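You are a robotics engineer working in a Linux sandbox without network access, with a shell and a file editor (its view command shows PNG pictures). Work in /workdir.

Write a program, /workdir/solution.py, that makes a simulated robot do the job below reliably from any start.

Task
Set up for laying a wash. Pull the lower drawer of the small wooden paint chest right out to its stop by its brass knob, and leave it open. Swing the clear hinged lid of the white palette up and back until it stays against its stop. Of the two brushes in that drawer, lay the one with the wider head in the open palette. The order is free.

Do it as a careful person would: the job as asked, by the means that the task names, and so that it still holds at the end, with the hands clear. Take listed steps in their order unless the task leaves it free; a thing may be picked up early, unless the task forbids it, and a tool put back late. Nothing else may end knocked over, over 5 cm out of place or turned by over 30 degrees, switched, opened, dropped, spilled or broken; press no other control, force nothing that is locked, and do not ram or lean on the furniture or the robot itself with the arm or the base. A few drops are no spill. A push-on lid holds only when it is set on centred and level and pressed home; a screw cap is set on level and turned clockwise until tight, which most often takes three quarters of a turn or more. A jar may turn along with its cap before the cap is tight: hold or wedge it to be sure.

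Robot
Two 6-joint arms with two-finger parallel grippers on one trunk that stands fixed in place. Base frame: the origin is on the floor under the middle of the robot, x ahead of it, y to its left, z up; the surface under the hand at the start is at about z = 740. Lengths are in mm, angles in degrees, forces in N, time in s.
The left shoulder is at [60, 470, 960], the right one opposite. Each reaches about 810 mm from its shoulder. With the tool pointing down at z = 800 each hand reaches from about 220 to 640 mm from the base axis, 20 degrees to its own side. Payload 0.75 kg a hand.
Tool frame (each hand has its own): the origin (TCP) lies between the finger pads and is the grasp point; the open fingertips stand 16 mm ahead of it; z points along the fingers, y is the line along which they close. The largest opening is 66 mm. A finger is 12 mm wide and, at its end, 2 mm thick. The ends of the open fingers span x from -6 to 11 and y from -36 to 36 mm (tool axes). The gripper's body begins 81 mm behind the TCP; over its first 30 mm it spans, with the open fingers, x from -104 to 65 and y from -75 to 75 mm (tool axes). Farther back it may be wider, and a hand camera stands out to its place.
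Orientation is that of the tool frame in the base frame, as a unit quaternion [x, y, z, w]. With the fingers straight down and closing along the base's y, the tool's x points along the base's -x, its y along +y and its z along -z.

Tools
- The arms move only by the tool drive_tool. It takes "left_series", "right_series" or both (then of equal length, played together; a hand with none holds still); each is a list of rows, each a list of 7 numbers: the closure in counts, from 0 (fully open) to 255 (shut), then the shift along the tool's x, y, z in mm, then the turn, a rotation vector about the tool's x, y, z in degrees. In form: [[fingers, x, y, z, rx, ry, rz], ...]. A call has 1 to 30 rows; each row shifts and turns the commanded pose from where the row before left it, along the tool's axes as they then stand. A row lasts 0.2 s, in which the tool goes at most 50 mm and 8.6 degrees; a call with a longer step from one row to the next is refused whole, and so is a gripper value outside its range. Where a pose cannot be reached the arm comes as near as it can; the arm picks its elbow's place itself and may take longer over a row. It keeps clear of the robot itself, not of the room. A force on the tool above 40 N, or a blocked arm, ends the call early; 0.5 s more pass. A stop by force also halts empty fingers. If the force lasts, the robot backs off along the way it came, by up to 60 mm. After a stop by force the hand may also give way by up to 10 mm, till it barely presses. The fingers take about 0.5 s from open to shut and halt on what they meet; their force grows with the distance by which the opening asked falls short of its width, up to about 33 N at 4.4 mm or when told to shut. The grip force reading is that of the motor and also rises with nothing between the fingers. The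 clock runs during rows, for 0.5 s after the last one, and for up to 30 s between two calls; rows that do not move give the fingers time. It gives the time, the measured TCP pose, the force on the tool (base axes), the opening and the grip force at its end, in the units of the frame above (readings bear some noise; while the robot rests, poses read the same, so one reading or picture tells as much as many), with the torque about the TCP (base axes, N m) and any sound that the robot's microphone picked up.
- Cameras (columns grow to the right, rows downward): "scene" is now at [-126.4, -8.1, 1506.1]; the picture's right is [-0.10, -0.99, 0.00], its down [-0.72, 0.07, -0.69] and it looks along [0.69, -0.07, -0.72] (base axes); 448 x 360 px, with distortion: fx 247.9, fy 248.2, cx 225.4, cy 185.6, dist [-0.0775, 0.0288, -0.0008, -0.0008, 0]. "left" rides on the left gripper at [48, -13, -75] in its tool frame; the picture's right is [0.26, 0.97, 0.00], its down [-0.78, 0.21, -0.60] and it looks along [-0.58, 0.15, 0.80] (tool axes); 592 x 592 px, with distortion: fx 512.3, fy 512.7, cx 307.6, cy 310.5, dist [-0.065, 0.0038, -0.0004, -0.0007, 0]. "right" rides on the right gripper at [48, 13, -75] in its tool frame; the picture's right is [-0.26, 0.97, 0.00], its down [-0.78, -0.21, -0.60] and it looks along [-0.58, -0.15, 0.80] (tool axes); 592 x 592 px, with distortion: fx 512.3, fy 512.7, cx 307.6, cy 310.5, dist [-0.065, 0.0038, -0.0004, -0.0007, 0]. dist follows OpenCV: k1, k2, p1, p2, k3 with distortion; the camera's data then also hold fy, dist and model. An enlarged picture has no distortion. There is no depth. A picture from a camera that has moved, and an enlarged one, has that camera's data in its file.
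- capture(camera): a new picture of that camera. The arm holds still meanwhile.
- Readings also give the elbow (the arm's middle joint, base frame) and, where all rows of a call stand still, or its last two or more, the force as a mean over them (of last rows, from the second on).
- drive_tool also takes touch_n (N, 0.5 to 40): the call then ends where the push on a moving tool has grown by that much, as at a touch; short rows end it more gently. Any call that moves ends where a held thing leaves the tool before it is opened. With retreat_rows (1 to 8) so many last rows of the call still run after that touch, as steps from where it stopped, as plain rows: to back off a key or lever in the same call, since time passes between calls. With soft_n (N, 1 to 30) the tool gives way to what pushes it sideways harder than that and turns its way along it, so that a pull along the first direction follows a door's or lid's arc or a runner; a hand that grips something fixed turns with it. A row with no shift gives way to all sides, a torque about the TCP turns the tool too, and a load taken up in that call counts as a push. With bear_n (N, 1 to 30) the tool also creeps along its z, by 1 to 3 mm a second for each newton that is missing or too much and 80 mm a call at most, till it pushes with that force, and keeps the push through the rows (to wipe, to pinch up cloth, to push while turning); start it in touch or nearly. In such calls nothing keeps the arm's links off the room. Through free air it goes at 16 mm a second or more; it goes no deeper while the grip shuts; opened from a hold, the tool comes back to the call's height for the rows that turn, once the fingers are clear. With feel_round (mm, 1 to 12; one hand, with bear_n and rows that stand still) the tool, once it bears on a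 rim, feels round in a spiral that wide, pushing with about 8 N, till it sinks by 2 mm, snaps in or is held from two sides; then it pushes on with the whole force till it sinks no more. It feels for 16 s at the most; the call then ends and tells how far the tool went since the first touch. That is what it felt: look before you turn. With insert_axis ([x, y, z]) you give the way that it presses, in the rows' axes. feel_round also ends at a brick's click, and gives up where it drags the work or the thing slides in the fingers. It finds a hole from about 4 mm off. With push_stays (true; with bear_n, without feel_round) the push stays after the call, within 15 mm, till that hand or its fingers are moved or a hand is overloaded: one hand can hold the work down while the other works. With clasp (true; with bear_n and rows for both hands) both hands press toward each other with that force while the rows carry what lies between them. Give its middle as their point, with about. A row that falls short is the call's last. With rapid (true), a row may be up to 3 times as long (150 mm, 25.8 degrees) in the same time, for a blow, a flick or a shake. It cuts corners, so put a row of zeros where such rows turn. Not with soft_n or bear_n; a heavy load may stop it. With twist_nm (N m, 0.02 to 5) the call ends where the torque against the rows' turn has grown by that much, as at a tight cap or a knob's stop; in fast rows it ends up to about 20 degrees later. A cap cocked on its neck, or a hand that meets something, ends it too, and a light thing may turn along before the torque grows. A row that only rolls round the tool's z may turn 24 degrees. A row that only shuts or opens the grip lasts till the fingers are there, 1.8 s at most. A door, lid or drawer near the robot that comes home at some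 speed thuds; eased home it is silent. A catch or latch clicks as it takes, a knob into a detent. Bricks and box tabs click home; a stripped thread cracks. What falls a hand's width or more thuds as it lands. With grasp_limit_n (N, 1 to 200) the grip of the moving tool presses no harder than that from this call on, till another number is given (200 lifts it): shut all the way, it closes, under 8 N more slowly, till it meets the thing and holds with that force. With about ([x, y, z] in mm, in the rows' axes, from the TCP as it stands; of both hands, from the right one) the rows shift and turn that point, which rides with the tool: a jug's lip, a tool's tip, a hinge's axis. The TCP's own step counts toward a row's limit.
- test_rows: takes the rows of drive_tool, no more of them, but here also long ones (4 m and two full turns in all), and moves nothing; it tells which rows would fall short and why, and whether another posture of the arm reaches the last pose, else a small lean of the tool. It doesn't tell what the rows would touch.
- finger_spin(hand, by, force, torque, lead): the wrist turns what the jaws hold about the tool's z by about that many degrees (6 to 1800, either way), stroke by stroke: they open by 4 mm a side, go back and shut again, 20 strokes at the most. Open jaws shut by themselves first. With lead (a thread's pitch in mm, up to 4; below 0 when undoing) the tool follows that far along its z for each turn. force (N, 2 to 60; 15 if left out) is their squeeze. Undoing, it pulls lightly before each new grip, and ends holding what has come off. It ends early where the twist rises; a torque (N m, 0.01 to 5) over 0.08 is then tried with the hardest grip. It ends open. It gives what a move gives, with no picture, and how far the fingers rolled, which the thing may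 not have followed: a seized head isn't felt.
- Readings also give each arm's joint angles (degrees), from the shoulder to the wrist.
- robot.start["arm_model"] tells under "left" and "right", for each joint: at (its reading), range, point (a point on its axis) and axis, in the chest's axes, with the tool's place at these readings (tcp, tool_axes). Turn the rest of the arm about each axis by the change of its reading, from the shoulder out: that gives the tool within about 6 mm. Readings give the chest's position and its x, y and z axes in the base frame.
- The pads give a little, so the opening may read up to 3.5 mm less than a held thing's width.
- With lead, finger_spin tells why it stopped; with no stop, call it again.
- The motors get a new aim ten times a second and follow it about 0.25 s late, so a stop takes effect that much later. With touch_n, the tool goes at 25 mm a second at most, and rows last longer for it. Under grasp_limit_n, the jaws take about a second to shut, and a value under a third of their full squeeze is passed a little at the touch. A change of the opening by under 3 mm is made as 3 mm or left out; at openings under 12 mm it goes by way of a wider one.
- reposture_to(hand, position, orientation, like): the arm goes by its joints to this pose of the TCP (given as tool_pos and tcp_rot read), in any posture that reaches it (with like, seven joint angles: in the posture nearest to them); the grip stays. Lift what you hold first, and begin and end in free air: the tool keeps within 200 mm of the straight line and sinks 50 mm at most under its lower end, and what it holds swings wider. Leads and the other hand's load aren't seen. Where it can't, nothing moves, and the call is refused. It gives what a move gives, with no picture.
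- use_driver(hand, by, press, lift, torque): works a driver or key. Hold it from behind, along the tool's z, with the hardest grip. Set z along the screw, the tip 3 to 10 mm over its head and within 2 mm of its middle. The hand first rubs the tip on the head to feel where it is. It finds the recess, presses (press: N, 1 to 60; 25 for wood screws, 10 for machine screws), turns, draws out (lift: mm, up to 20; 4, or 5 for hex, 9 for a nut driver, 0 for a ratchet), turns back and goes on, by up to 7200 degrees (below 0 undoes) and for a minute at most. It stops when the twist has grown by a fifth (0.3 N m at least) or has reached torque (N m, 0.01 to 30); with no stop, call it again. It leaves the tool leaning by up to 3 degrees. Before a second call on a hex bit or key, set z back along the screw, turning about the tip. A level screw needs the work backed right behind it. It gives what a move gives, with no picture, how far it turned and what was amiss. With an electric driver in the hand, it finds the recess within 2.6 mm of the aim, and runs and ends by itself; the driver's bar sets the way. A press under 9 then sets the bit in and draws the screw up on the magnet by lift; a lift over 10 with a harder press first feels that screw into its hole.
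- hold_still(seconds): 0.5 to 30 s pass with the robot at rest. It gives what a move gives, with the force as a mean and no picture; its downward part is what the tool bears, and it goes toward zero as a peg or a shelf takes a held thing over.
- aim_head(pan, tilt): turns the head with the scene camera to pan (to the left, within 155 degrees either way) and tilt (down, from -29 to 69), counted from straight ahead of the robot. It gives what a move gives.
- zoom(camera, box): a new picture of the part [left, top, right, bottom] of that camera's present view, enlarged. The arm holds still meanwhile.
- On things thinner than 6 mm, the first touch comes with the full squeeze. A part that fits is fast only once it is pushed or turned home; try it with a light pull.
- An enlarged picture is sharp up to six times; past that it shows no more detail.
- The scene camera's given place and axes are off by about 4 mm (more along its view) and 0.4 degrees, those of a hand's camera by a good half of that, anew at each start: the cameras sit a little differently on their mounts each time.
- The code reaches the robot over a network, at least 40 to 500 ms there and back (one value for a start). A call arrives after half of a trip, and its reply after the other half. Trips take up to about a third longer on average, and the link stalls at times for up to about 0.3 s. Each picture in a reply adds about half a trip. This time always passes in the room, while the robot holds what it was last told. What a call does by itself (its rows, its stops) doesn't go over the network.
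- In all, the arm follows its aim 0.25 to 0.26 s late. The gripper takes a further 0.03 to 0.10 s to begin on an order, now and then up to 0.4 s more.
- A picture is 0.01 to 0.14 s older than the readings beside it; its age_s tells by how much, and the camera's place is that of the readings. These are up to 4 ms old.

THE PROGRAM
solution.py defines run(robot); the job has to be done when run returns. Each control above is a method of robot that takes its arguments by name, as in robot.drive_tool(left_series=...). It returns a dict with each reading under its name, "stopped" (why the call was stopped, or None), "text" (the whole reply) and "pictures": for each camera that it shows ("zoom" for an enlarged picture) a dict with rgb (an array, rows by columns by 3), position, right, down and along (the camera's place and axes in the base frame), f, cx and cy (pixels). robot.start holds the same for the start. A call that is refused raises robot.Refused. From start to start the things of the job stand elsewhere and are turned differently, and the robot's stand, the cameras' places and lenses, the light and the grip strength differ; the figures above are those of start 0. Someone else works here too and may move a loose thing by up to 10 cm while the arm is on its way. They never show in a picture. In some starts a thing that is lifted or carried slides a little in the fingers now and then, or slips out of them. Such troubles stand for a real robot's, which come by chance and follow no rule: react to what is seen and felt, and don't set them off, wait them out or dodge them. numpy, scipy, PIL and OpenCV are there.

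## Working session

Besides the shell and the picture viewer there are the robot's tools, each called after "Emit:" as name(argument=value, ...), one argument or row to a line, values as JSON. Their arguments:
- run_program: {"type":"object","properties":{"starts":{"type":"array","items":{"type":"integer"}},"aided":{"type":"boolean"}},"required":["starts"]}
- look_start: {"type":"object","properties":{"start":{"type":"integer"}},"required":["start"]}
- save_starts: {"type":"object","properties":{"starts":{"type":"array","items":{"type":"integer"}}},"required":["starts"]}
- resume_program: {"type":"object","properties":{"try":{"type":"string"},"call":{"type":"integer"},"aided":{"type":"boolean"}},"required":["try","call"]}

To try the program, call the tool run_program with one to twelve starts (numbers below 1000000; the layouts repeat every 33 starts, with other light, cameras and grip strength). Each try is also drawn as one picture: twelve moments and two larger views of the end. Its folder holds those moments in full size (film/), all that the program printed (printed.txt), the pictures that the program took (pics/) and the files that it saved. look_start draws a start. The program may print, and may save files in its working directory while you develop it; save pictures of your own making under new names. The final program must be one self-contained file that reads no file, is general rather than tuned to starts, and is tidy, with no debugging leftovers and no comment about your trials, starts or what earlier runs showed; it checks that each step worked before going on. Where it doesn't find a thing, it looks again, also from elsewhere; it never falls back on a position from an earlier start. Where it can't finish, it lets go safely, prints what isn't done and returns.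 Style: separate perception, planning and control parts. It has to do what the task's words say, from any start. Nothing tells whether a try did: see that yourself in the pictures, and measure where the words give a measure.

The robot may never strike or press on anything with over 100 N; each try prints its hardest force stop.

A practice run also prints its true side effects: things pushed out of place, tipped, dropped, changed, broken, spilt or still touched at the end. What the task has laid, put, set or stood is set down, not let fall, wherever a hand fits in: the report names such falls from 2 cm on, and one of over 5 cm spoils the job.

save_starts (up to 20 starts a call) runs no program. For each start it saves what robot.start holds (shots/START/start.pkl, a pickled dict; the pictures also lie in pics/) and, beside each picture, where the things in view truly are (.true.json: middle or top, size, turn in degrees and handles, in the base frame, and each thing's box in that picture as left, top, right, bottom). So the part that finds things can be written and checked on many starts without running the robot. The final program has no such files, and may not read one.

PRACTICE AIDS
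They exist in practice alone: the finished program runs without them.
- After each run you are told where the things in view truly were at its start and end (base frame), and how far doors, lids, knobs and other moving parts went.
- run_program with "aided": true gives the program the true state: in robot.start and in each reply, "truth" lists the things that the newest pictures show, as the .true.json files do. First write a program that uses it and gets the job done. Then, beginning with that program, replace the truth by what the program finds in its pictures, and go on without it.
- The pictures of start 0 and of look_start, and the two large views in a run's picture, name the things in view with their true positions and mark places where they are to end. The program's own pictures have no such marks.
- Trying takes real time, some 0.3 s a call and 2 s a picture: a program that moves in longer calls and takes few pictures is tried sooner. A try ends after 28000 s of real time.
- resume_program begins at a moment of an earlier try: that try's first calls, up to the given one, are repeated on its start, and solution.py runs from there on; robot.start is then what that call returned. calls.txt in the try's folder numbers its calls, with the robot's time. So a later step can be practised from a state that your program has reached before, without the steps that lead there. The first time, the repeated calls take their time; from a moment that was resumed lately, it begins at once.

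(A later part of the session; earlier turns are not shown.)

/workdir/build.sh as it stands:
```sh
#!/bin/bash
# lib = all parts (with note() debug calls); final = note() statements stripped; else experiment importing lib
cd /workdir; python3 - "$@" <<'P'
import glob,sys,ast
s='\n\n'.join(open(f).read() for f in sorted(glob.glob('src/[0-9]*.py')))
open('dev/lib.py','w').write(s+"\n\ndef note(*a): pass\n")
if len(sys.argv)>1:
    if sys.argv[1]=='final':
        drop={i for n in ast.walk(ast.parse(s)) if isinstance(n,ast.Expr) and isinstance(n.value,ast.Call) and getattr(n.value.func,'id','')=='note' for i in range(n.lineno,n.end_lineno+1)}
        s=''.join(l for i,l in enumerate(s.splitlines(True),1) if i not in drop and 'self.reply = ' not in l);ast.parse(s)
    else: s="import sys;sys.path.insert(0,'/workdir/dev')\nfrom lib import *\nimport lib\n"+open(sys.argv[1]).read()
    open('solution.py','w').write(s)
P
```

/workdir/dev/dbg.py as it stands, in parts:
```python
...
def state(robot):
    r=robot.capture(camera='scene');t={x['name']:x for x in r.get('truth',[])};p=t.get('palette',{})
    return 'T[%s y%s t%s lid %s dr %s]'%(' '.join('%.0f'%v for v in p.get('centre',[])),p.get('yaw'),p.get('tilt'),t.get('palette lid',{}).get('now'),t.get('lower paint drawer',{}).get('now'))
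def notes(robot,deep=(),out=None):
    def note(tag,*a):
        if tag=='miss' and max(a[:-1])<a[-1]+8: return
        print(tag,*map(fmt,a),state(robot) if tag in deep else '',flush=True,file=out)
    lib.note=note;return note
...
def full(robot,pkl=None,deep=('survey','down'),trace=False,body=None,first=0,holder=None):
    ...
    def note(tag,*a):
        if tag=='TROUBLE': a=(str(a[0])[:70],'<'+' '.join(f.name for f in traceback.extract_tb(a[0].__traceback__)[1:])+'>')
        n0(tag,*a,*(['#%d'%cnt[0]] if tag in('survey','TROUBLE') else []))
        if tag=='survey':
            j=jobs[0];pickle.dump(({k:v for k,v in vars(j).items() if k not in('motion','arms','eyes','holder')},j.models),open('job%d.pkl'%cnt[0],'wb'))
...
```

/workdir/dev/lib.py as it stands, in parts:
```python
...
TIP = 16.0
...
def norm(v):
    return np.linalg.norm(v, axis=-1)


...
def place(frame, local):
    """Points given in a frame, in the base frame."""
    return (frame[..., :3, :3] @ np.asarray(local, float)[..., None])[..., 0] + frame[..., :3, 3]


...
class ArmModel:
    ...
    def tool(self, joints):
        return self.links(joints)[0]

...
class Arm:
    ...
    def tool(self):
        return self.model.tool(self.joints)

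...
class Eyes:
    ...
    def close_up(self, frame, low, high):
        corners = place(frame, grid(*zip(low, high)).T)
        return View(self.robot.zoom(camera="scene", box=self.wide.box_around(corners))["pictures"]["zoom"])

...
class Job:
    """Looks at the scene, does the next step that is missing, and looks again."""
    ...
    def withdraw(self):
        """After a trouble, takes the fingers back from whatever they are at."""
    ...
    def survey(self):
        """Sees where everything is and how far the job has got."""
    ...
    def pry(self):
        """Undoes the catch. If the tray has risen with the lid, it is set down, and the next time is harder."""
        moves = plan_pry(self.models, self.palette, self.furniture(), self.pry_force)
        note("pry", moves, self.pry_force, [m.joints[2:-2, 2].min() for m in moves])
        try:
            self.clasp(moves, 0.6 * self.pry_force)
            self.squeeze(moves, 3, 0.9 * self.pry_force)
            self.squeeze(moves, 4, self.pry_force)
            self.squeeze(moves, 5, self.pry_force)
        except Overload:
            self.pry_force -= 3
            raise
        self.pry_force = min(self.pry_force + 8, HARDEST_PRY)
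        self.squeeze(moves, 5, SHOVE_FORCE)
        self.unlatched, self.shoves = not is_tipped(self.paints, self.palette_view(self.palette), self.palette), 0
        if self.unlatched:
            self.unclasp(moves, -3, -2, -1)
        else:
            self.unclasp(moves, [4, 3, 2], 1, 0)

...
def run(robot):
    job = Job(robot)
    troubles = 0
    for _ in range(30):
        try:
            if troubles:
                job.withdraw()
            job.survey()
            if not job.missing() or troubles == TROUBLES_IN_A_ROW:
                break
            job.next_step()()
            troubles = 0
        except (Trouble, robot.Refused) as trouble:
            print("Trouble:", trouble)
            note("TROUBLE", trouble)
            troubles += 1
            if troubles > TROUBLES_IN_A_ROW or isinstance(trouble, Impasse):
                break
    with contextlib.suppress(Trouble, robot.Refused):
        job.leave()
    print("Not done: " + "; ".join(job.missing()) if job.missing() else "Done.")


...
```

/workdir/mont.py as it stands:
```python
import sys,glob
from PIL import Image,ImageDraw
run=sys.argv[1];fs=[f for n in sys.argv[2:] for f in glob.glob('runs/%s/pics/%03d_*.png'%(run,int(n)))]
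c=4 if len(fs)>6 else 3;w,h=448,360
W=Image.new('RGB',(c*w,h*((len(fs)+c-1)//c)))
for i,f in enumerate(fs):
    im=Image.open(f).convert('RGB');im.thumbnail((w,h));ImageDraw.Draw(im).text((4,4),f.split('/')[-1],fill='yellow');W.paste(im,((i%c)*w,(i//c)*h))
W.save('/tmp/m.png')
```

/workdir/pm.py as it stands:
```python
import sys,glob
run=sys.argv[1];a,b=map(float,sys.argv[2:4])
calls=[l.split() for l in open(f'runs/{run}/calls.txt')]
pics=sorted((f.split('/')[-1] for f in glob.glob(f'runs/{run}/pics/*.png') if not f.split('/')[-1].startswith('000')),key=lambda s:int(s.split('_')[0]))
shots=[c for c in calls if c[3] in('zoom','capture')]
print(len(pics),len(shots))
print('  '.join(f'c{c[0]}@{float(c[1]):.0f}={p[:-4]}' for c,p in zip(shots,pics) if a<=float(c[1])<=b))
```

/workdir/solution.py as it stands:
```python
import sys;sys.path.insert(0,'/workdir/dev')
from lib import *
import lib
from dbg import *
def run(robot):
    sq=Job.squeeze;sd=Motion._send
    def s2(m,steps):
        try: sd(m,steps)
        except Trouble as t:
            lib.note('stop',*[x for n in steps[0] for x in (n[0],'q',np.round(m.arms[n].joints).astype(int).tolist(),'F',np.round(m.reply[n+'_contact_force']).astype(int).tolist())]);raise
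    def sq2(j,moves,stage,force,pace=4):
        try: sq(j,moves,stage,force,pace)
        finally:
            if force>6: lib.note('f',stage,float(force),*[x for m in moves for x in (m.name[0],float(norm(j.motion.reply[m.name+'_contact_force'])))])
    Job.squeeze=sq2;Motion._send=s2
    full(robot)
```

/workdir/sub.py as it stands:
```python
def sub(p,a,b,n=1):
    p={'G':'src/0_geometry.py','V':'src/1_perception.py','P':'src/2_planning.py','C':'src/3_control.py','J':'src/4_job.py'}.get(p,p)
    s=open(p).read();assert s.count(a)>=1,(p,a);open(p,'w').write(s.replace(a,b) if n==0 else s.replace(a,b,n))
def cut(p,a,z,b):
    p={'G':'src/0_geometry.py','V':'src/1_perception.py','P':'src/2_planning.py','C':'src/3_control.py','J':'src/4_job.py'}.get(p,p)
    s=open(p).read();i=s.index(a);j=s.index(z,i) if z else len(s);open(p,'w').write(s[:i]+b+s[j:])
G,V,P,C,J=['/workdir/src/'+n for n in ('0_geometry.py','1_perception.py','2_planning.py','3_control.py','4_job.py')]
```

```bash
cd /workdir; grep -E "^(survey|pry|shove|f |stop [lr]|TROUBLE|swing|confirm level)" runs/120_start317/notes.txt | cut -c1-150 | head -90; python3 pm.py 119_start318 0 900 | fold -w 220
```

```text
survey <445 180 y-2.3> <718 -246 y4.7> 0 -1.0 #15 T[448 180 756 y-2.0 t0 lid -0.0 dr 0.0]
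confirm level -0.00 
survey <445 180 y-2.3> <718 -246 y4.7> 0 1.0 #53 T[448 180 756 y-2.0 t0 lid -0.0 dr 0.0]
confirm level -0.00 
survey <445 180 y-2.3> <717 -246 y4.7> 0 -2.0 #94 T[448 180 756 y-2.0 t0 lid -0.0 dr 0.0]
shove <445 180 y33.7> [l21 r24] 
confirm level 0.00 
stop l q [10 55 53 13 84 49] F [-1 0 4] r q [64 44 82 -11 37 32] F [5 10 -1] 
TROUBLE stopped in row 13 (left hand): the force on the tool passed its limit  <work_on_lid unlatch shove clasp approach arrive travel follow s2 _send
survey <465 233 y-2.7> <717 -246 y4.7> 0 -2.0 #115 T[469 233 756 y-3.0 t0 lid -0.0 dr 0.0]
shove <465 233 y33.3> [l20 r18] 
confirm level 0.06 
confirm level 0.03 
survey <466 230 y33.9> <718 -247 y4.7> 0 -1.0 #151 T[470 230 756 y34.0 t0 lid -0.0 dr 0.0]
pry [l20 r18] 20.0 [76.1 48.5] 
confirm level -0.02 
confirm level -0.08 
f 2 12.0 l 23.3 r 18.4 T[471 230 757 y34.0 t0 lid 0.0 dr 0.0]
f 3 18.0 l 24.3 r 18.7 T[470 230 758 y35.0 t1 lid 0.1 dr 0.0]
f 4 20.0 l 22.0 r 15.2 T[469 229 759 y36.0 t1 lid 0.6 dr 0.0]
f 5 20.0 l 22.0 r 15.6 T[471 227 758 y36.0 t1 lid 3.2 dr 0.0]
survey <469 227 y35.0> <717 -246 y4.7> 0 -2.0 #191 T[473 228 756 y35.0 t0 lid 2.6 dr 0.0]
shove <461 204 y19.7> [l23 r13] 
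confirm level -0.05 
confirm level -0.10 
survey <463 203 y20.9> <717 -246 y4.7> 0 -2.0 #222 T[467 203 756 y21.0 t0 lid 2.6 dr 0.0]
swing [l25 r38] 
confirm level -0.14 
confirm level -0.12 
confirm level -0.13 
confirm level -0.06 
confirm level 0.03 
survey <463 202 y20.8> <718 -247 y4.7> 109.0 -1.0 #266 T[467 203 756 y21.0 t0 lid 109.0 dr 0.0]
confirm level -0.01 
stop r q [30 42 112 38 -39 -15] F [-1 0 2] 
TROUBLE stopped in row 5 (right hand): the held thing left the tool; the comma <pull draw_to_stop follow s2 _send> #294 
survey <463 202 y20.8> <717 -247 y4.7> 109.0 151.0 #305 T[467 203 756 y21.0 t0 lid 109.0 dr 153.0]
confirm level -0.03 
survey <463 202 y20.8> <717 -247 y4.7> 109.0 152.0 #364 T[467 203 756 y21.0 t0 lid 109.0 dr 153.9]
confirm level -0.01 
survey <463 202 y20.8> <712 -248 y4.7> 109.0 154.0 #401 T[467 203 756 y21.0 t0 lid 109.0 dr 155.0]
115 115
c7@22=010_scene  c8@22=011_zoom  c9@23=012_scene  c10@24=013_zoom  c11@24=014_zoom  c12@24=015_zoom  c13@24=016_zoom  c14@24=017_scene  c15@25=018_zoom  c16@26=019_zoom  c17@26=020_zoom  c20@36=025_left  c25@46=031_left 
 c29@64=038_left  c33@79=044_left  c37@93=050_left  c40@100=054_left  c44@117=060_zoom  c45@118=061_zoom  c46@118=062_zoom  c47@118=063_scene  c48@119=064_zoom  c49@120=065_zoom  c50@120=066_zoom  c53@129=070_right  c57@
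141=075_right  c61@159=081_right  c66@179=087_right  c69@190=091_right  c72@200=095_right  c76@212=100_zoom  c77@213=101_zoom  c78@214=102_zoom  c79@214=103_scene  c80@214=104_zoom  c81@215=105_zoom  c82@215=106_zoom  c8
7@237=112_zoom  c92@248=118_zoom  c105@293=134_zoom  c106@293=135_zoom  c107@293=136_scene  c108@294=137_zoom  c109@295=138_zoom  c110@295=139_zoom  c116@318=146_zoom  c119@325=149_zoom  c127@351=159_zoom  c137@392=171_z
oom  c138@392=172_zoom  c139@392=173_scene  c140@393=174_zoom  c141@394=175_zoom  c142@394=176_zoom  c148@417=183_zoom  c151@424=186_zoom  c165@475=202_zoom  c166@475=203_zoom  c167@475=204_scene  c168@476=205_zoom  c169
@477=206_zoom  c170@477=207_zoom  c176@500=213_zoom  c181@511=219_zoom  c189@538=228_zoom  c198@570=238_zoom  c199@570=239_zoom  c200@570=240_scene  c201@571=241_zoom  c202@572=242_zoom  c203@572=243_zoom  c208@591=248_z
oom  c213@601=254_zoom  c227@655=269_zoom  c228@655=270_zoom  c229@655=271_scene  c230@656=272_zoom  c231@656=273_zoom  c232@656=274_zoom  c233@657=275_zoom  c237@670=279_zoom  c241@679=283_zoom  c246@690=289_zoom  c249@
699=292_zoom  c258@736=302_zoom  c259@736=303_zoom  c260@736=304_zoom  c261@737=305_scene  c262@737=306_zoom  c263@738=307_zoom  c264@738=308_zoom  c270@755=314_right  c271@755=315_zoom  c278@772=322_zoom  c280@776=325_z
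oom  c282@781=327_zoom  c284@785=329_zoom  c286@788=331_zoom  c288@790=333_zoom  c290@792=335_zoom  c297@813=342_zoom  c298@813=343_zoom  c299@813=344_zoom  c300@814=345_zoom  c301@814=346_zoom  c302@814=347_zoom  c310@8
33=356_right  c321@864=368_zoom  c328@888=375_zoom  c329@888=376_zoom  c330@889=377_zoom  c331@889=378_zoom  c332@889=379_zoom  c333@889=380_zoom  c334@890=381_zoom
```

```bash
cd /workdir; python3 pm.py 119_start317 200 2100 | fold -w 220
```

```text
219 219
c66@208=088_right  c72@233=095_right  c77@256=102_right  c82@274=108_right  c85@286=112_zoom  c86@288=113_zoom  c87@289=114_zoom  c88@290=115_scene  c89@291=116_zoom  c90@292=117_zoom  c91@293=118_zoom  c96@322=124_zoom 
 c101@335=130_zoom  c118@404=150_zoom  c119@405=151_zoom  c120@406=152_scene  c121@407=153_zoom  c122@408=154_zoom  c123@409=155_zoom  c129@436=162_zoom  c134@449=167_zoom  c143@480=178_zoom  c153@525=189_zoom  c154@526=
190_zoom  c155@527=191_scene  c156@528=192_zoom  c157@529=193_zoom  c158@530=194_zoom  c164@557=201_zoom  c168@567=205_zoom  c177@599=215_zoom  c187@645=226_zoom  c188@646=227_zoom  c189@646=228_scene  c190@648=229_zoom 
 c191@649=230_zoom  c192@650=231_zoom  c198@677=237_zoom  c203@690=243_zoom  c216@741=257_zoom  c217@742=258_zoom  c218@742=259_scene  c219@744=260_zoom  c220@745=261_zoom  c221@746=262_zoom  c227@772=268_zoom  c232@785=
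274_zoom  c241@818=283_zoom  c252@867=295_zoom  c253@868=297_zoom  c254@868=298_scene  c255@870=299_zoom  c256@871=300_zoom  c257@872=301_zoom  c262@895=306_zoom  c266@906=310_zoom  c280@960=325_zoom  c281@960=326_zoom  
c282@961=327_scene  c283@962=328_zoom  c284@964=329_zoom  c285@964=330_zoom  c291@991=336_zoom  c296@1004=341_zoom  c311@1066=357_zoom  c312@1067=359_zoom  c313@1067=360_scene  c314@1069=361_zoom  c315@1070=362_zoom  c31
6@1071=363_zoom  c322@1097=369_zoom  c327@1110=374_zoom  c336@1144=384_zoom  c346@1190=395_zoom  c347@1191=396_zoom  c348@1192=397_scene  c349@1193=398_zoom  c350@1194=399_zoom  c351@1195=400_zoom  c357@1221=406_zoom  c3
62@1235=411_zoom  c376@1290=426_zoom  c377@1291=427_zoom  c378@1292=428_scene  c379@1293=429_zoom  c380@1294=430_zoom  c381@1295=431_zoom  c387@1322=437_zoom  c392@1335=442_zoom  c406@1390=457_zoom  c407@1391=458_zoom  c
408@1392=459_scene  c409@1393=460_zoom  c410@1394=461_zoom  c411@1395=462_zoom  c417@1422=468_zoom  c422@1435=473_zoom  c436@1490=488_zoom  c437@1491=489_zoom  c438@1492=490_scene  c439@1493=491_zoom  c440@1494=492_zoom 
 c441@1495=493_zoom  c447@1522=499_zoom  c452@1535=504_zoom  c466@1591=519_zoom  c467@1592=520_zoom  c468@1593=521_scene  c469@1594=522_zoom  c470@1595=523_zoom  c471@1596=524_zoom  c477@1623=530_zoom  c482@1636=535_zoom
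  c496@1692=550_zoom  c497@1693=551_zoom  c498@1694=552_scene  c499@1695=553_zoom  c500@1696=554_zoom  c501@1697=555_zoom  c507@1724=561_zoom  c512@1737=566_zoom  c526@1792=581_zoom  c527@1793=582_zoom  c528@1794=583_sce
ne  c529@1795=584_zoom  c530@1796=585_zoom  c531@1797=586_zoom  c537@1824=592_zoom  c542@1837=597_zoom  c551@1869=606_zoom  c560@1909=616_zoom  c561@1910=617_zoom  c562@1911=618_scene  c563@1912=619_zoom  c564@1913=620_z
oom  c565@1914=621_zoom  c570@1935=626_zoom  c575@1948=631_zoom  c591@2013=648_zoom  c592@2014=649_zoom  c593@2015=650_scene  c594@2016=651_zoom  c595@2018=652_zoom  c596@2018=653_zoom  c597@2020=654_zoom  c601@2034=658_
zoom  c604@2043=661_zoom  c608@2054=665_zoom  c611@2064=668_zoom  c614@2076=671_zoom
```

```bash
cd /workdir; python3 mont.py 119_start317 167 178 205 215 274 283 374 384 411 426 597 606
```

```text
(no output)
```

View /tmp/m.png

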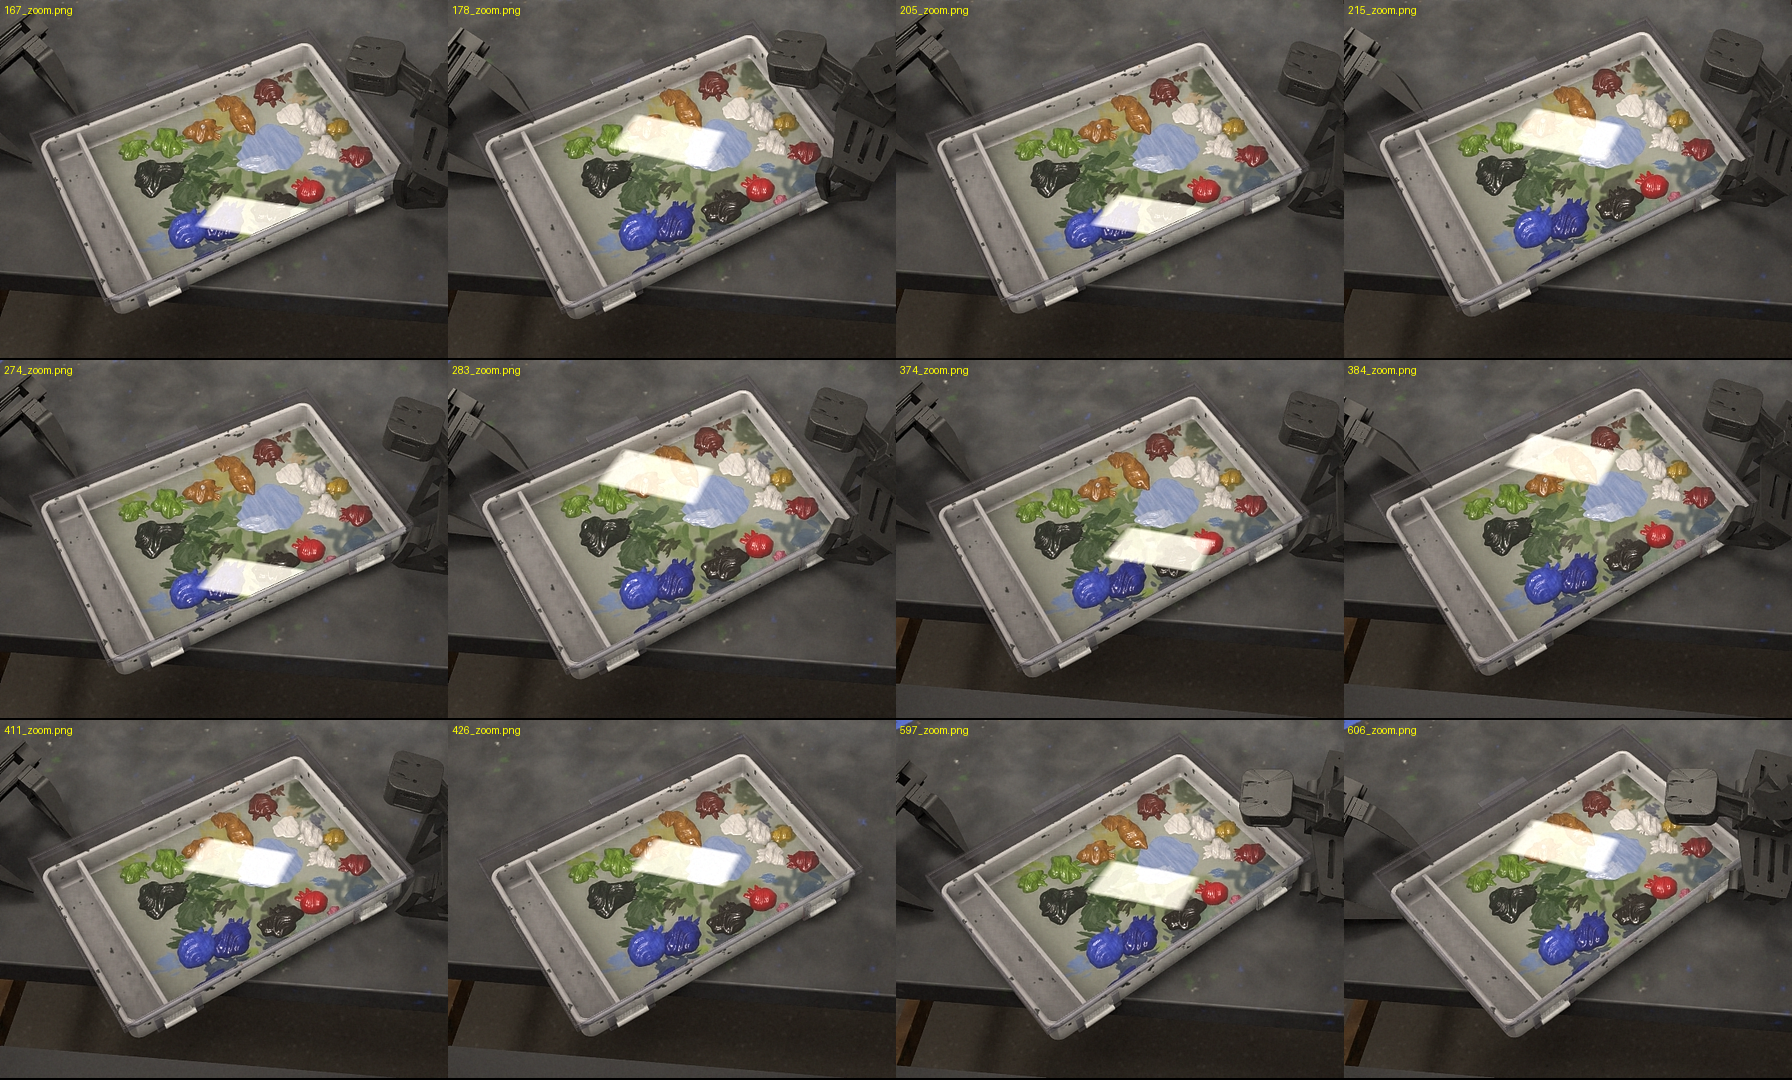

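```bash
cd /workdir; cat > dev/e_nop.py <<'E'
from dbg import *
def run(robot): print(state(robot))
E
./build.sh dev/e_nop.py
```

```text
(no output)
```

Emit:
resume_program(
  try="119_start317",
  call=252,
  aided=true,
)

```text
start 317: the program ran to its end; ended at 868 s after 1 calls; force stops 1, the hardest at 40 N; side effects: palette was pushed out of place; lower drawer was not taken as far as it goes; picture: runs/121_start317/film.png
truly, at the start (base frame, mm): lower paint drawer middle [835.0, -240.0, 769.0], slid to 0.0 (shut 0.0, open 155.0); palette lid middle [451.0, 180.0, 784.0], turned to -0.0 degrees (shut 0.0, open 109.0); palette middle [448.0, 180.0, 756.0], turned -2.0 degrees
truly, at the end (base frame, mm): lower paint drawer middle [835.0, -240.0, 769.0], slid to 0.0 (shut 0.0, open 155.0); palette lid middle [452.0, 182.0, 784.0], turned to -0.0 degrees (shut 0.0, open 109.0); palette middle [450.0, 180.0, 756.0], turned 35.0 degrees
truly, parts that move: lower paint drawer slides from 0 (shut) to 155 (open) mm: 0 at the start, 0 to 0 on the way, 0 at the end; palette lid turns from 0 (shut) to 109 (open) degrees: -0 at the start, -0 to 0.2 on the way, -0 at the end; upper paint drawer slides from 0 (shut) to 155 (open) mm: 0 at the start, 0 to 0 on the way, 0 at the end
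T[450 180 756 y35.0 t0 lid -0.0 dr 0.0]
```

Emit:
resume_program(
  try="119_start317",
  call=346,
  aided=true,
)

```text
start 317: the program ran to its end; ended at 1191 s after 1 calls; force stops 1, the hardest at 40 N; side effects: palette was pushed out of place; lower drawer was not taken as far as it goes; picture: runs/122_start317/film.png
truly, at the start (base frame, mm): lower paint drawer middle [835.0, -240.0, 769.0], slid to 0.0 (shut 0.0, open 155.0); palette lid middle [451.0, 180.0, 784.0], turned to -0.0 degrees (shut 0.0, open 109.0); palette middle [448.0, 180.0, 756.0], turned -2.0 degrees
truly, at the end (base frame, mm): lower paint drawer middle [835.0, -240.0, 769.0], slid to 0.0 (shut 0.0, open 155.0); palette lid middle [416.0, 182.0, 789.0], turned to 2.6 degrees (shut 0.0, open 109.0); palette middle [415.0, 181.0, 756.0], turned 39.0 degrees
truly, parts that move: lower paint drawer slides from 0 (shut) to 155 (open) mm: 0 at the start, 0 to 0 on the way, 0 at the end; palette lid turns from 0 (shut) to 109 (open) degrees: -0 at the start, -0 to 3.4 on the way, 2.6 at the end; upper paint drawer slides from 0 (shut) to 155 (open) mm: 0 at the start, 0 to 0 on the way, 0 at the end
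T[415 181 756 y39.0 t0 lid 2.6 dr 0.0]
```

```bash
cd /workdir; python3 - <<'E'
import glob,re,collections
c=collections.Counter()
for f in sorted(glob.glob('runs/*/notes.txt')):
    if int(f[5:8])<62: continue
    L=open(f).read().splitlines()
    if not any(l.startswith('cal') for l in L): continue
    p=[l for l in L if l.startswith('pry')]
    c[len(p)]+=1
    if len(p)>1: print(f[5:-10],int(f.split('start')[1].split('/')[0])%33,[x[4:] for x in p][:8],sum('pry squeeze' in l or 'pry clasp' in l for l in L))
print(c)
E
python3 - <<'E'
import glob,re
r=[]
for f in sorted(glob.glob('/workdir/runs/*/calls.txt')):
    n=int(f.split('runs/')[1][:3])
    if n in (95,96,97,109,111,113,119):
        L=open(f).read().splitlines();r.append((len(L),f.split('/')[-2]))
print(sorted(r)[::-1][:14],len(r),sorted(r)[len(r)//2])
E
```

```text
062_start47 14 ['[l21 r24] 16.0 [80.5 94.7] ', '[l20 r24] 23.5 [81.3 94.8] '] 0
062_start63 30 ['[l20 r23] 16.0 [59.6 99.8] ', '[l10 r23] 23.5 [63.1 100.8] ', '[l17 r23] 31.0 [87.4 98.4] ', '[l17 r23] 32.0 [89.2 99.6] ', '[l19 r23] 30.0 [90.3 100.0] ', '[l18 r23] 32.0 [91.5 100.4] ', '[l19 r23] 30.0 [93.0 101.1] ', '[l18 r23] 32.0 [93.6 101.5] '] 10
064_start63 30 ['[l19 r23] 20.0 [58.7 99.6] ', '[l12 r23] 28.0 [63.5 100.8] ', '[l18 r23] 25.0 [66.6 101.4] ', '[l7 r23] 33.0 [67.8 102.2] ', '[l18 r23] 30.0 [73.0 101.6] ', '[l8 r23] 38.0 [75.8 102.2] ', '[l13 r23] 35.0 [78.2 102.5] ', '[l19 r23] 32.0 [81.4 102.3] '] 8
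070_start118 19 ['[l21 r23] 20.0 [57.6 97.6] ', '[l15 r23] 28.0 [62.7 97.7] '] 0
070_start119 20 ['[l21 r24] 20.0 [61.7 87.8] ', '[l16 r24] 28.0 [65.5 88.0] '] 0
071_start130 31 ['[r21 l19] 20.0 [67.1 57.6] ', '[r22 l18] 17.0 [66.1 53.0] '] 1
071_start133 1 ['[r22 l23] 20.0 [102.2 90.2] ', '[r21 l23] 28.0 [103.0 89.3] '] 0
107_start280 16 ['[r21 l21] 20.0 [64.1 112.9] ', '[r21 l21] 17.0 [64.4 112.6] '] 1
114_start271 7 ['[l21 r25] 20.0 [85.6 82.1] ', '[l19 r23] 28.0 [69.7 104.7] '] 0
118_start313 16 ['[r21 l21] 20.0 [63.2 113.1] ', '[r21 l21] 17.0 [64.5 113.0] '] 1
118_start314 17 ['[r21 l23] 20.0 [74.8 119.9] ', '[r21 l23] 17.0 [73.6 119.9] '] 1
Counter({1: 62, 0: 44, 2: 9, 19: 1, 13: 1})
[(1132, '097_start275'), (782, '119_start317'), (511, '113_start309'), (460, '097_start271'), (449, '109_start284'), (381, '096_start259'), (376, '113_start315'), (371, '111_start296'), (356, '097_start269'), (343, '095_start251'), (337, '113_start308'), (337, '109_start281'), (336, '119_start318'), (335, '109_start292')] 84 (274, '095_start254')
```

```bash
cd /workdir; ls runs/120_start317/*.pkl; cat > dev/e_p317.py <<'E'
from dbg import *
def run(robot):
    sq=Job.squeeze
    def sq2(j,moves,stage,force,pace=4):
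        try: sq(j,moves,stage,force,pace)
        finally:
            if force>6:
                inv=np.linalg.inv(j.palette);m=moves[0]
                pad=place(inv@j.arms[m.name].tool,[[0,33,TIP],[0,-33,TIP]])
                lib.note('f',stage,float(force),*[x for m in moves for x in (m.name[0],float(norm(j.motion.reply[m.name+'_contact_force'])))],pad[0],pad[1])
    Job.squeeze=sq2
    def body(j,note):
        j.shoves=1
        for _ in range(2):
            j.survey();j.pry();note('unlatched',j.unlatched)
            if j.unlatched: break
    full(robot,'120_start317/job95.pkl',body=body)
E
./build.sh dev/e_p317.py
```

```text
runs/120_start317/job116.pkl
runs/120_start317/job152.pkl
runs/120_start317/job16.pkl
runs/120_start317/job192.pkl
runs/120_start317/job223.pkl
runs/120_start317/job267.pkl
runs/120_start317/job306.pkl
runs/120_start317/job365.pkl
runs/120_start317/job402.pkl
runs/120_start317/job54.pkl
runs/120_start317/job95.pkl
```

Emit:
resume_program(
  try="119_start317",
  call=120,
  aided=true,
)

```text
start 317: the program ran to its end; ended at 631 s after 76 calls; force stops 0; side effects: palette was pushed out of place; lower drawer was not taken as far as it goes; picture: runs/123_start317/film.png
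truly, at the start (base frame, mm): lower paint drawer middle [835.0, -240.0, 769.0], slid to 0.0 (shut 0.0, open 155.0); palette lid middle [451.0, 180.0, 784.0], turned to -0.0 degrees (shut 0.0, open 109.0); palette middle [448.0, 180.0, 756.0], turned -2.0 degrees
truly, at the end (base frame, mm): lower paint drawer middle [835.0, -240.0, 769.0], slid to 0.0 (shut 0.0, open 155.0); palette lid middle [448.0, 178.0, 784.0], turned to -0.0 degrees (shut 0.0, open 109.0); palette middle [445.0, 176.0, 756.0], turned 34.0 degrees; sponge middle [830.0, 370.0, 756.0]; pencil middle [740.0, 640.0, 744.0], turned -172.0 degrees
truly, parts that move: lower paint drawer slides from 0 (shut) to 155 (open) mm: 0 at the start, 0 to 0 on the way, 0 at the end; palette lid turns from 0 (shut) to 109 (open) degrees: -0 at the start, -0 to 0.1 on the way, -0 at the end; upper paint drawer slides from 0 (shut) to 155 (open) mm: 0 at the start, 0 to 0 on the way, 0 at the end
```

```bash
cd /workdir; cat runs/123_start317/notes.txt | cut -c1-200; ls runs/123_start317/pics | grep png | tr '\n' ' '
```

```text
share 0.94 <441 178 y33.7> <442 178 y33.6> 
travel 0.23 0.05 
survey <442 178 y33.6> <717 -246 y4.7> 0 -2.0 #6 T[445 178 756 y34.0 t0 lid -0.0 dr 0.0]
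pry [l21 r24] 20.0 [83.1 59.1] 
confirm 0.94 0.13 0.46 
confirm level -0.05 
confirm 0.95 0.20 0.46 
confirm level -0.09 
f 2 12.0 l 14.6 r 9.2 [106.0 94.4 760.6] [82.2 155.3 751.6] T[444 175 757 y34.0 t0 lid -0.0 dr 0.0]
f 3 18.0 l 24.2 r 27.2 [102.3 97.8 765.6] [77.9 157.7 752.2] T[442 175 759 y35.0 t1 lid 0.1 dr 0.0]
f 4 20.0 l 19.8 r 27.2 [100.0 102.5 767.1] [74.7 160.6 748.5] T[441 176 760 y36.0 t1 lid 0.1 dr 0.0]
f 5 20.0 l 19.5 r 19.3 [99.1 105.2 774.5] [74.7 160.4 748.0] T[441 176 763 y36.0 t3 lid 0.1 dr 0.0]
tilt 4.2 
unlatched False 
share 0.94 <439 177 y33.4> <439 176 y33.4> 
travel 0.23 0.05 
survey <439 176 y33.4> <718 -246 y4.7> 0 -1.0 #46 T[443 176 756 y33.0 t0 lid -0.0 dr 0.0]
pry [l20 r20] 28.0 [83.5 74.7] 
confirm 0.94 0.05 0.55 
confirm level -0.02 
confirm 0.94 0.05 0.56 
confirm level -0.03 
f 2 16.8 l 26.2 r 19.4 [109.2 96.9 760.8] [85.4 157.8 751.6] T[444 177 757 y34.0 t0 lid 0.0 dr 0.0]
f 3 25.2 l 30.1 r 21.3 [104.6 99.6 766.1] [80.0 159.4 752.9] T[442 176 759 y35.0 t1 lid 0.1 dr 0.0]
f 4 28.0 l 29.5 r 26.6 [101.7 103.0 769.1] [76.2 161.0 750.8] T[441 176 760 y36.0 t2 lid 0.1 dr 0.0]
f 5 28.0 l 29.0 r 24.7 [99.6 106.4 775.5] [74.9 161.2 748.4] T[442 175 764 y37.0 t3 lid 0.1 dr 0.0]
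tilt 4.8 
unlatched False 
```

```bash
cd /workdir; python3 - <<'E'
from sub import *
sub(J,"            self.pry_force -= 3\n","            self.pry_force *= 0.85\n")
sub(J,"    for _ in range(30):\n","    for _ in range(40):\n")
E
cat > dev/e_p317.py <<'E'
from dbg import *
import inspect,json
SRC=inspect.getsource(lib.plan_pry)
def variant(*subs):
    s=SRC
    for a,b in subs: assert a in s,a;s=s.replace(a,b)
    exec(s,vars(lib))
exec(open('/workdir/dev/variants.py').read())
def run(robot):
    sq=Job.squeeze
    def sq2(j,moves,stage,force,pace=4):
        try: sq(j,moves,stage,force,pace)
        finally:
            if force>6:
                inv=np.linalg.inv(j.palette);m=moves[0]
                pad=place(inv@j.arms[m.name].tool,[[0,33,TIP],[0,-33,TIP]])
                lib.note('f',stage,float(force),*[x for m in moves for x in (m.name[0],inv[:3,:3]@j.motion.reply[m.name+'_contact_force'])],pad[0],pad[1],place(inv,j.arms[moves[1].name].tool[:3,3]))
                if PICS: robot.capture(camera=m.name);j.eyes.close_up(j.palette,(50,80,740),(140,190,800))
    Job.squeeze=sq2
    def body(j,note):
        j.shoves=1
        for name,force,subs in VARIANTS:
            variant(*subs);j.pry_force=force;note('VARIANT',name)
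            j.survey()
            try: j.pry();note('unlatched',j.unlatched)
            except Trouble as t: note('trouble',str(t)[:60]);j.withdraw()
            if j.unlatched: break
    full(robot,'120_start317/job95.pkl',body=body)
E
cat > dev/variants.py <<'E'
PICS=True
VARIANTS=[('base',28.,[]),('toe27',28.,[('21.0','27.0')])]
E
./build.sh dev/e_p317.py
```

```text
(no output)
```

Emit:
resume_program(
  try="119_start317",
  call=120,
  aided=true,
)

```text
start 317: the program ran to its end; ended at 631 s after 89 calls; force stops 0; side effects: palette was pushed out of place; lower drawer was not taken as far as it goes; picture: runs/124_start317/film.png
truly, at the start (base frame, mm): lower paint drawer middle [835.0, -240.0, 769.0], slid to 0.0 (shut 0.0, open 155.0); palette lid middle [451.0, 180.0, 784.0], turned to -0.0 degrees (shut 0.0, open 109.0); palette middle [448.0, 180.0, 756.0], turned -2.0 degrees
truly, at the end (base frame, mm): lower paint drawer middle [835.0, -240.0, 769.0], slid to 0.0 (shut 0.0, open 155.0); palette lid middle [452.0, 179.0, 790.0], turned to 2.6 degrees (shut 0.0, open 109.0); palette middle [451.0, 178.0, 756.0], turned 36.0 degrees; sponge middle [830.0, 370.0, 756.0]; pencil middle [740.0, 640.0, 744.0], turned -172.0 degrees; upper paint drawer middle [835.0, -240.0, 835.0], slid to 0.0 (shut 0.0, open 155.0)
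truly, parts that move: lower paint drawer slides from 0 (shut) to 155 (open) mm: 0 at the start, 0 to 0 on the way, 0 at the end; palette lid turns from 0 (shut) to 109 (open) degrees: -0 at the start, -0 to 4.7 on the way, 2.6 at the end; upper paint drawer slides from 0 (shut) to 155 (open) mm: 0 at the start, 0 to 0 on the way, 0 at the end
```

```bash
cd /workdir; cat runs/124_start317/notes.txt | grep -v "^confirm\|^share\|^travel" | cut -c1-220; ls runs/124_start317/pics | grep png | tr '\n' ' '; python3 mont.py 124_start317 $(ls runs/124_start317/pics | grep "left.png" | cut -c1-3 | tr '\n' ' ')
```

```text
VARIANT base 
survey <442 178 y33.6> <718 -246 y4.7> 0 1.0 #6 T[445 178 756 y34.0 t0 lid -0.0 dr 0.0]
pry [l20 r20] 28.0 [83.1 73.4] 
f 2 16.8 l [20.4 11.5 -6.9] r [-14.9 -14.3 1.5] [109.1 97.7 760.5] [85.2 158.6 751.7] [-91.3 -142.0 769.1] T[446 179 757 y34.0 t0 lid 0.0 dr 0.0]
f 3 25.2 l [22.8 17.6 -3.6] r [-13.7 -20.7 3.0] [105.3 99.9 765.6] [80.6 159.7 752.9] [-89.6 -143.2 770.5] T[445 178 759 y36.0 t1 lid 0.0 dr 0.0]
f 4 28.0 l [21.0 23.8 4.7] r [-18.4 -24.0 4.5] [103.3 104.1 767.6] [77.5 161.9 749.1] [-87.8 -143.4 772.9] T[444 179 760 y36.0 t1 lid 0.1 dr 0.0]
f 5 28.0 l [17.4 25.9 7.8] r [-13.6 -22.6 2.8] [100.8 108.1 774.3] [75.1 162.8 747.9] [-85.6 -144.1 775.4] T[444 179 764 y37.0 t3 lid 0.1 dr 0.0]
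tilt 4.2 
unlatched False 
VARIANT toe27 
survey <444 179 y34.2> <717 -246 y4.7> 0 -3.0 #48 T[448 179 756 y34.0 t0 lid -0.0 dr 0.0]
pry [l13 r20] 28.0 [90.4 71.7] 
f 2 16.8 l [12.9 14.8 -7.4] r [-19.5 -16.1 2.7] [108.5 99.8 758.8] [78.2 157.8 750.3] [-92.4 -142.5 770.0] T[448 179 757 y35.0 t0 lid -0.0 dr 0.0]
f 3 25.2 l [23.1 18.0 4.0] r [-28.6 -23.4 4.2] [105.3 101.1 763.1] [74.0 157.9 750.5] [-89.7 -144.3 771.4] T[448 178 758 y36.0 t1 lid 0.1 dr 0.0]
f 4 28.0 l [17.5 25.0 5.1] r [-17.3 -24.2 4.4] [102.1 105.0 768.0] [70.5 160.1 749.9] [-88.2 -144.9 772.9] T[447 178 760 y37.0 t2 lid 0.1 dr 0.0]
f 5 28.0 l [20.5 24.5 2.7] r [-16.0 -24.4 2.3] [100.4 108.6 773.2] [68.3 160.5 748.0] [-86.9 -146.4 774.6] T[447 178 761 y38.0 t2 lid 0.9 dr 0.0]
unlatched True 
156_scene.png 157_zoom.png 158_zoom.png 159_scene.png 160_zoom.png 161_zoom.png 162_zoom.png 163_scene.png 170_zoom.png 172_zoom.png 177_scene.png 178_left.png 179_zoom.png 181_scene.png 182_left.png 183_zoom.png 185_scene.png 186_left.png 187_zoom.png 189_scene.png 190_left.png 191_zoom.png 193_zoom.png 205_zoom.png 206_zoom.png 207_scene.png 208_zoom.png 209_zoom.png 210_zoom.png 211_scene.png 217_zoom.png 223_zoom.png 228_scene.png 229_left.png 230_zoom.png 232_scene.png 233_left.png 234_zoom.png 236_scene.png 237_left.png 238_zoom.png 240_scene.png 241_left.png 242_zoom.png 244_zoom.png 
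```

View /tmp/m.png

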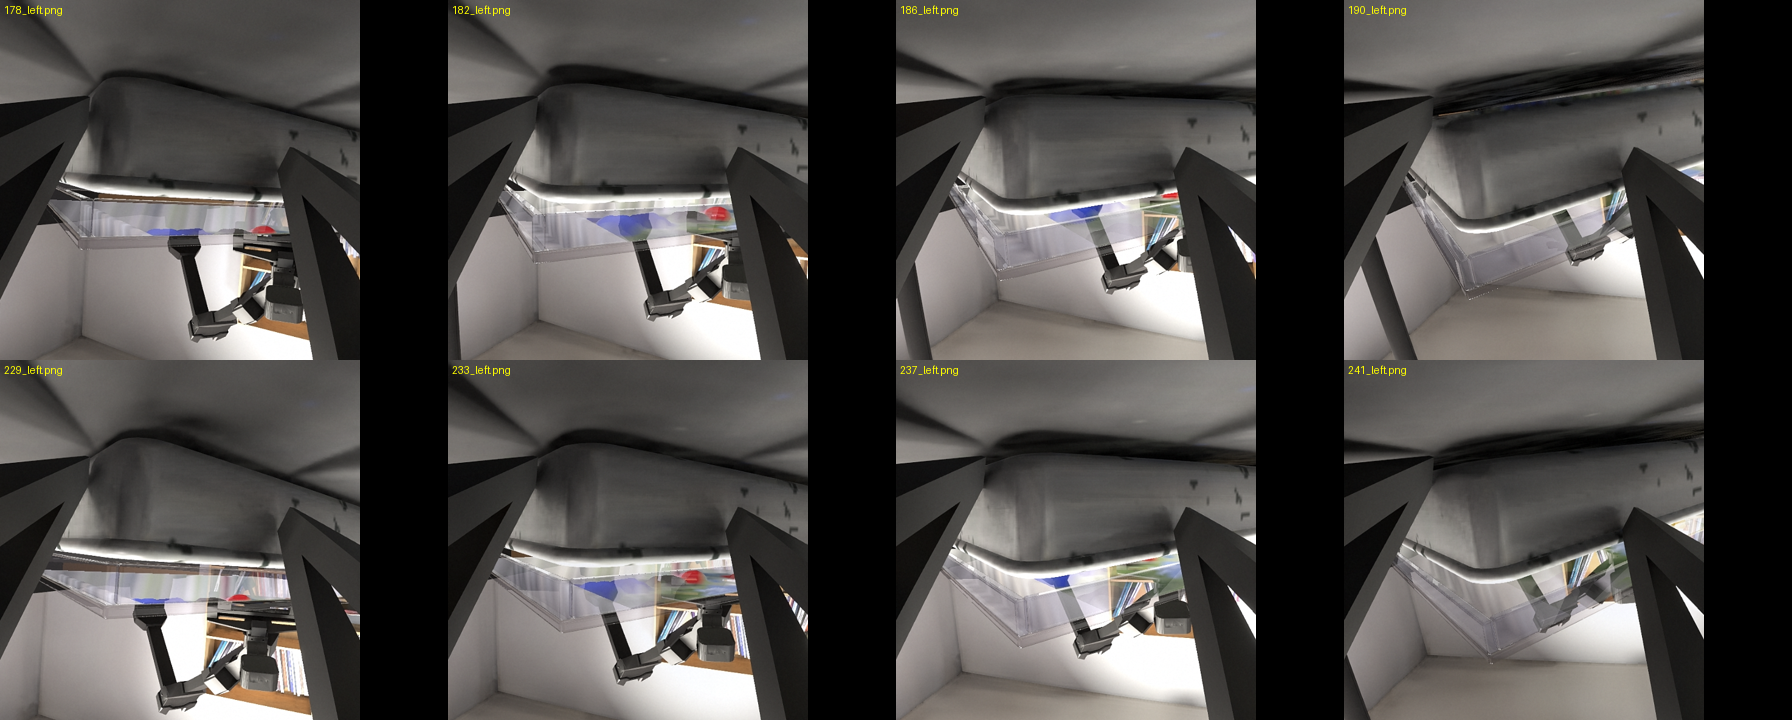

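```bash
cd /workdir; cat > dev/variants.py <<'E'
PICS=False
VARIANTS=[('toe25',20.,[('21.0','25.0')]),('toe28',20.,[('21.0','28.0')]),('toe28 z755 roll7',20.,[('21.0','28.0'),('TABLE_Z + 12','TABLE_Z + 15'),('linspace(9, 26.5','linspace(7, 24.5')]),('toe25',28.,[('21.0','25.0')])]
E
./build.sh dev/e_p317.py
```

```text
(no output)
```

Emit:
resume_program(
  try="119_start317",
  call=120,
  aided=true,
)

```text
start 317: the program ran to its end; ended at 501 s after 35 calls; force stops 0; side effects: palette was pushed out of place; lower drawer was not taken as far as it goes; picture: runs/125_start317/film.png
truly, at the start (base frame, mm): lower paint drawer middle [835.0, -240.0, 769.0], slid to 0.0 (shut 0.0, open 155.0); palette lid middle [451.0, 180.0, 784.0], turned to -0.0 degrees (shut 0.0, open 109.0); palette middle [448.0, 180.0, 756.0], turned -2.0 degrees
truly, at the end (base frame, mm): lower paint drawer middle [835.0, -240.0, 769.0], slid to 0.0 (shut 0.0, open 155.0); palette lid middle [447.0, 177.0, 790.0], turned to 2.6 degrees (shut 0.0, open 109.0); palette middle [446.0, 176.0, 756.0], turned 34.0 degrees; sponge middle [830.0, 370.0, 756.0]; pencil middle [740.0, 640.0, 744.0], turned -172.0 degrees
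truly, parts that move: lower paint drawer slides from 0 (shut) to 155 (open) mm: 0 at the start, 0 to 0 on the way, 0 at the end; palette lid turns from 0 (shut) to 109 (open) degrees: -0 at the start, -0 to 4 on the way, 2.6 at the end; upper paint drawer slides from 0 (shut) to 155 (open) mm: 0 at the start, 0 to 0 on the way, 0 at the end
```

```bash
cd /workdir; cat runs/125_start317/notes.txt | grep -v "^confirm\|^share\|^travel" | cut -c1-220
```

```text
VARIANT toe25 
survey <442 178 y33.6> <718 -246 y4.7> 0 1.0 #6 T[445 178 756 y34.0 t0 lid -0.0 dr 0.0]
pry [l16 r24] 20.0 [88.5 59.1] 
f 2 12.0 l [14.2 6.2 -7.9] r [-5.3 -8.5 -0.90] [106.9 96.6 759.2] [78.6 155.6 750.8] [-93.1 -144.4 772.6] T[445 176 757 y34.0 t0 lid -0.0 dr 0.0]
f 3 18.0 l [10.9 13.2 2.4] r [-0.15 -13.2 0.20] [103.8 99.3 762.4] [75.0 157.2 749.4] [-92.0 -145.0 772.8] T[443 175 757 y35.0 t0 lid 0.1 dr 0.0]
f 4 20.0 l [14.3 14.4 1.9] r [-13.3 -15.8 0.60] [101.0 102.9 767.0] [71.7 159.3 749.2] [-90.9 -145.2 773.8] T[442 176 760 y36.0 t1 lid 0.1 dr 0.0]
f 5 20.0 l [17.8 14.1 1.7] r [-11.1 -15.8 -0.60] [102.1 105.3 775.1] [73.8 158.1 747.5] [-90.4 -146.3 774.9] T[444 176 758 y35.0 t0 lid 3.0 dr 0.0]
unlatched True 
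```

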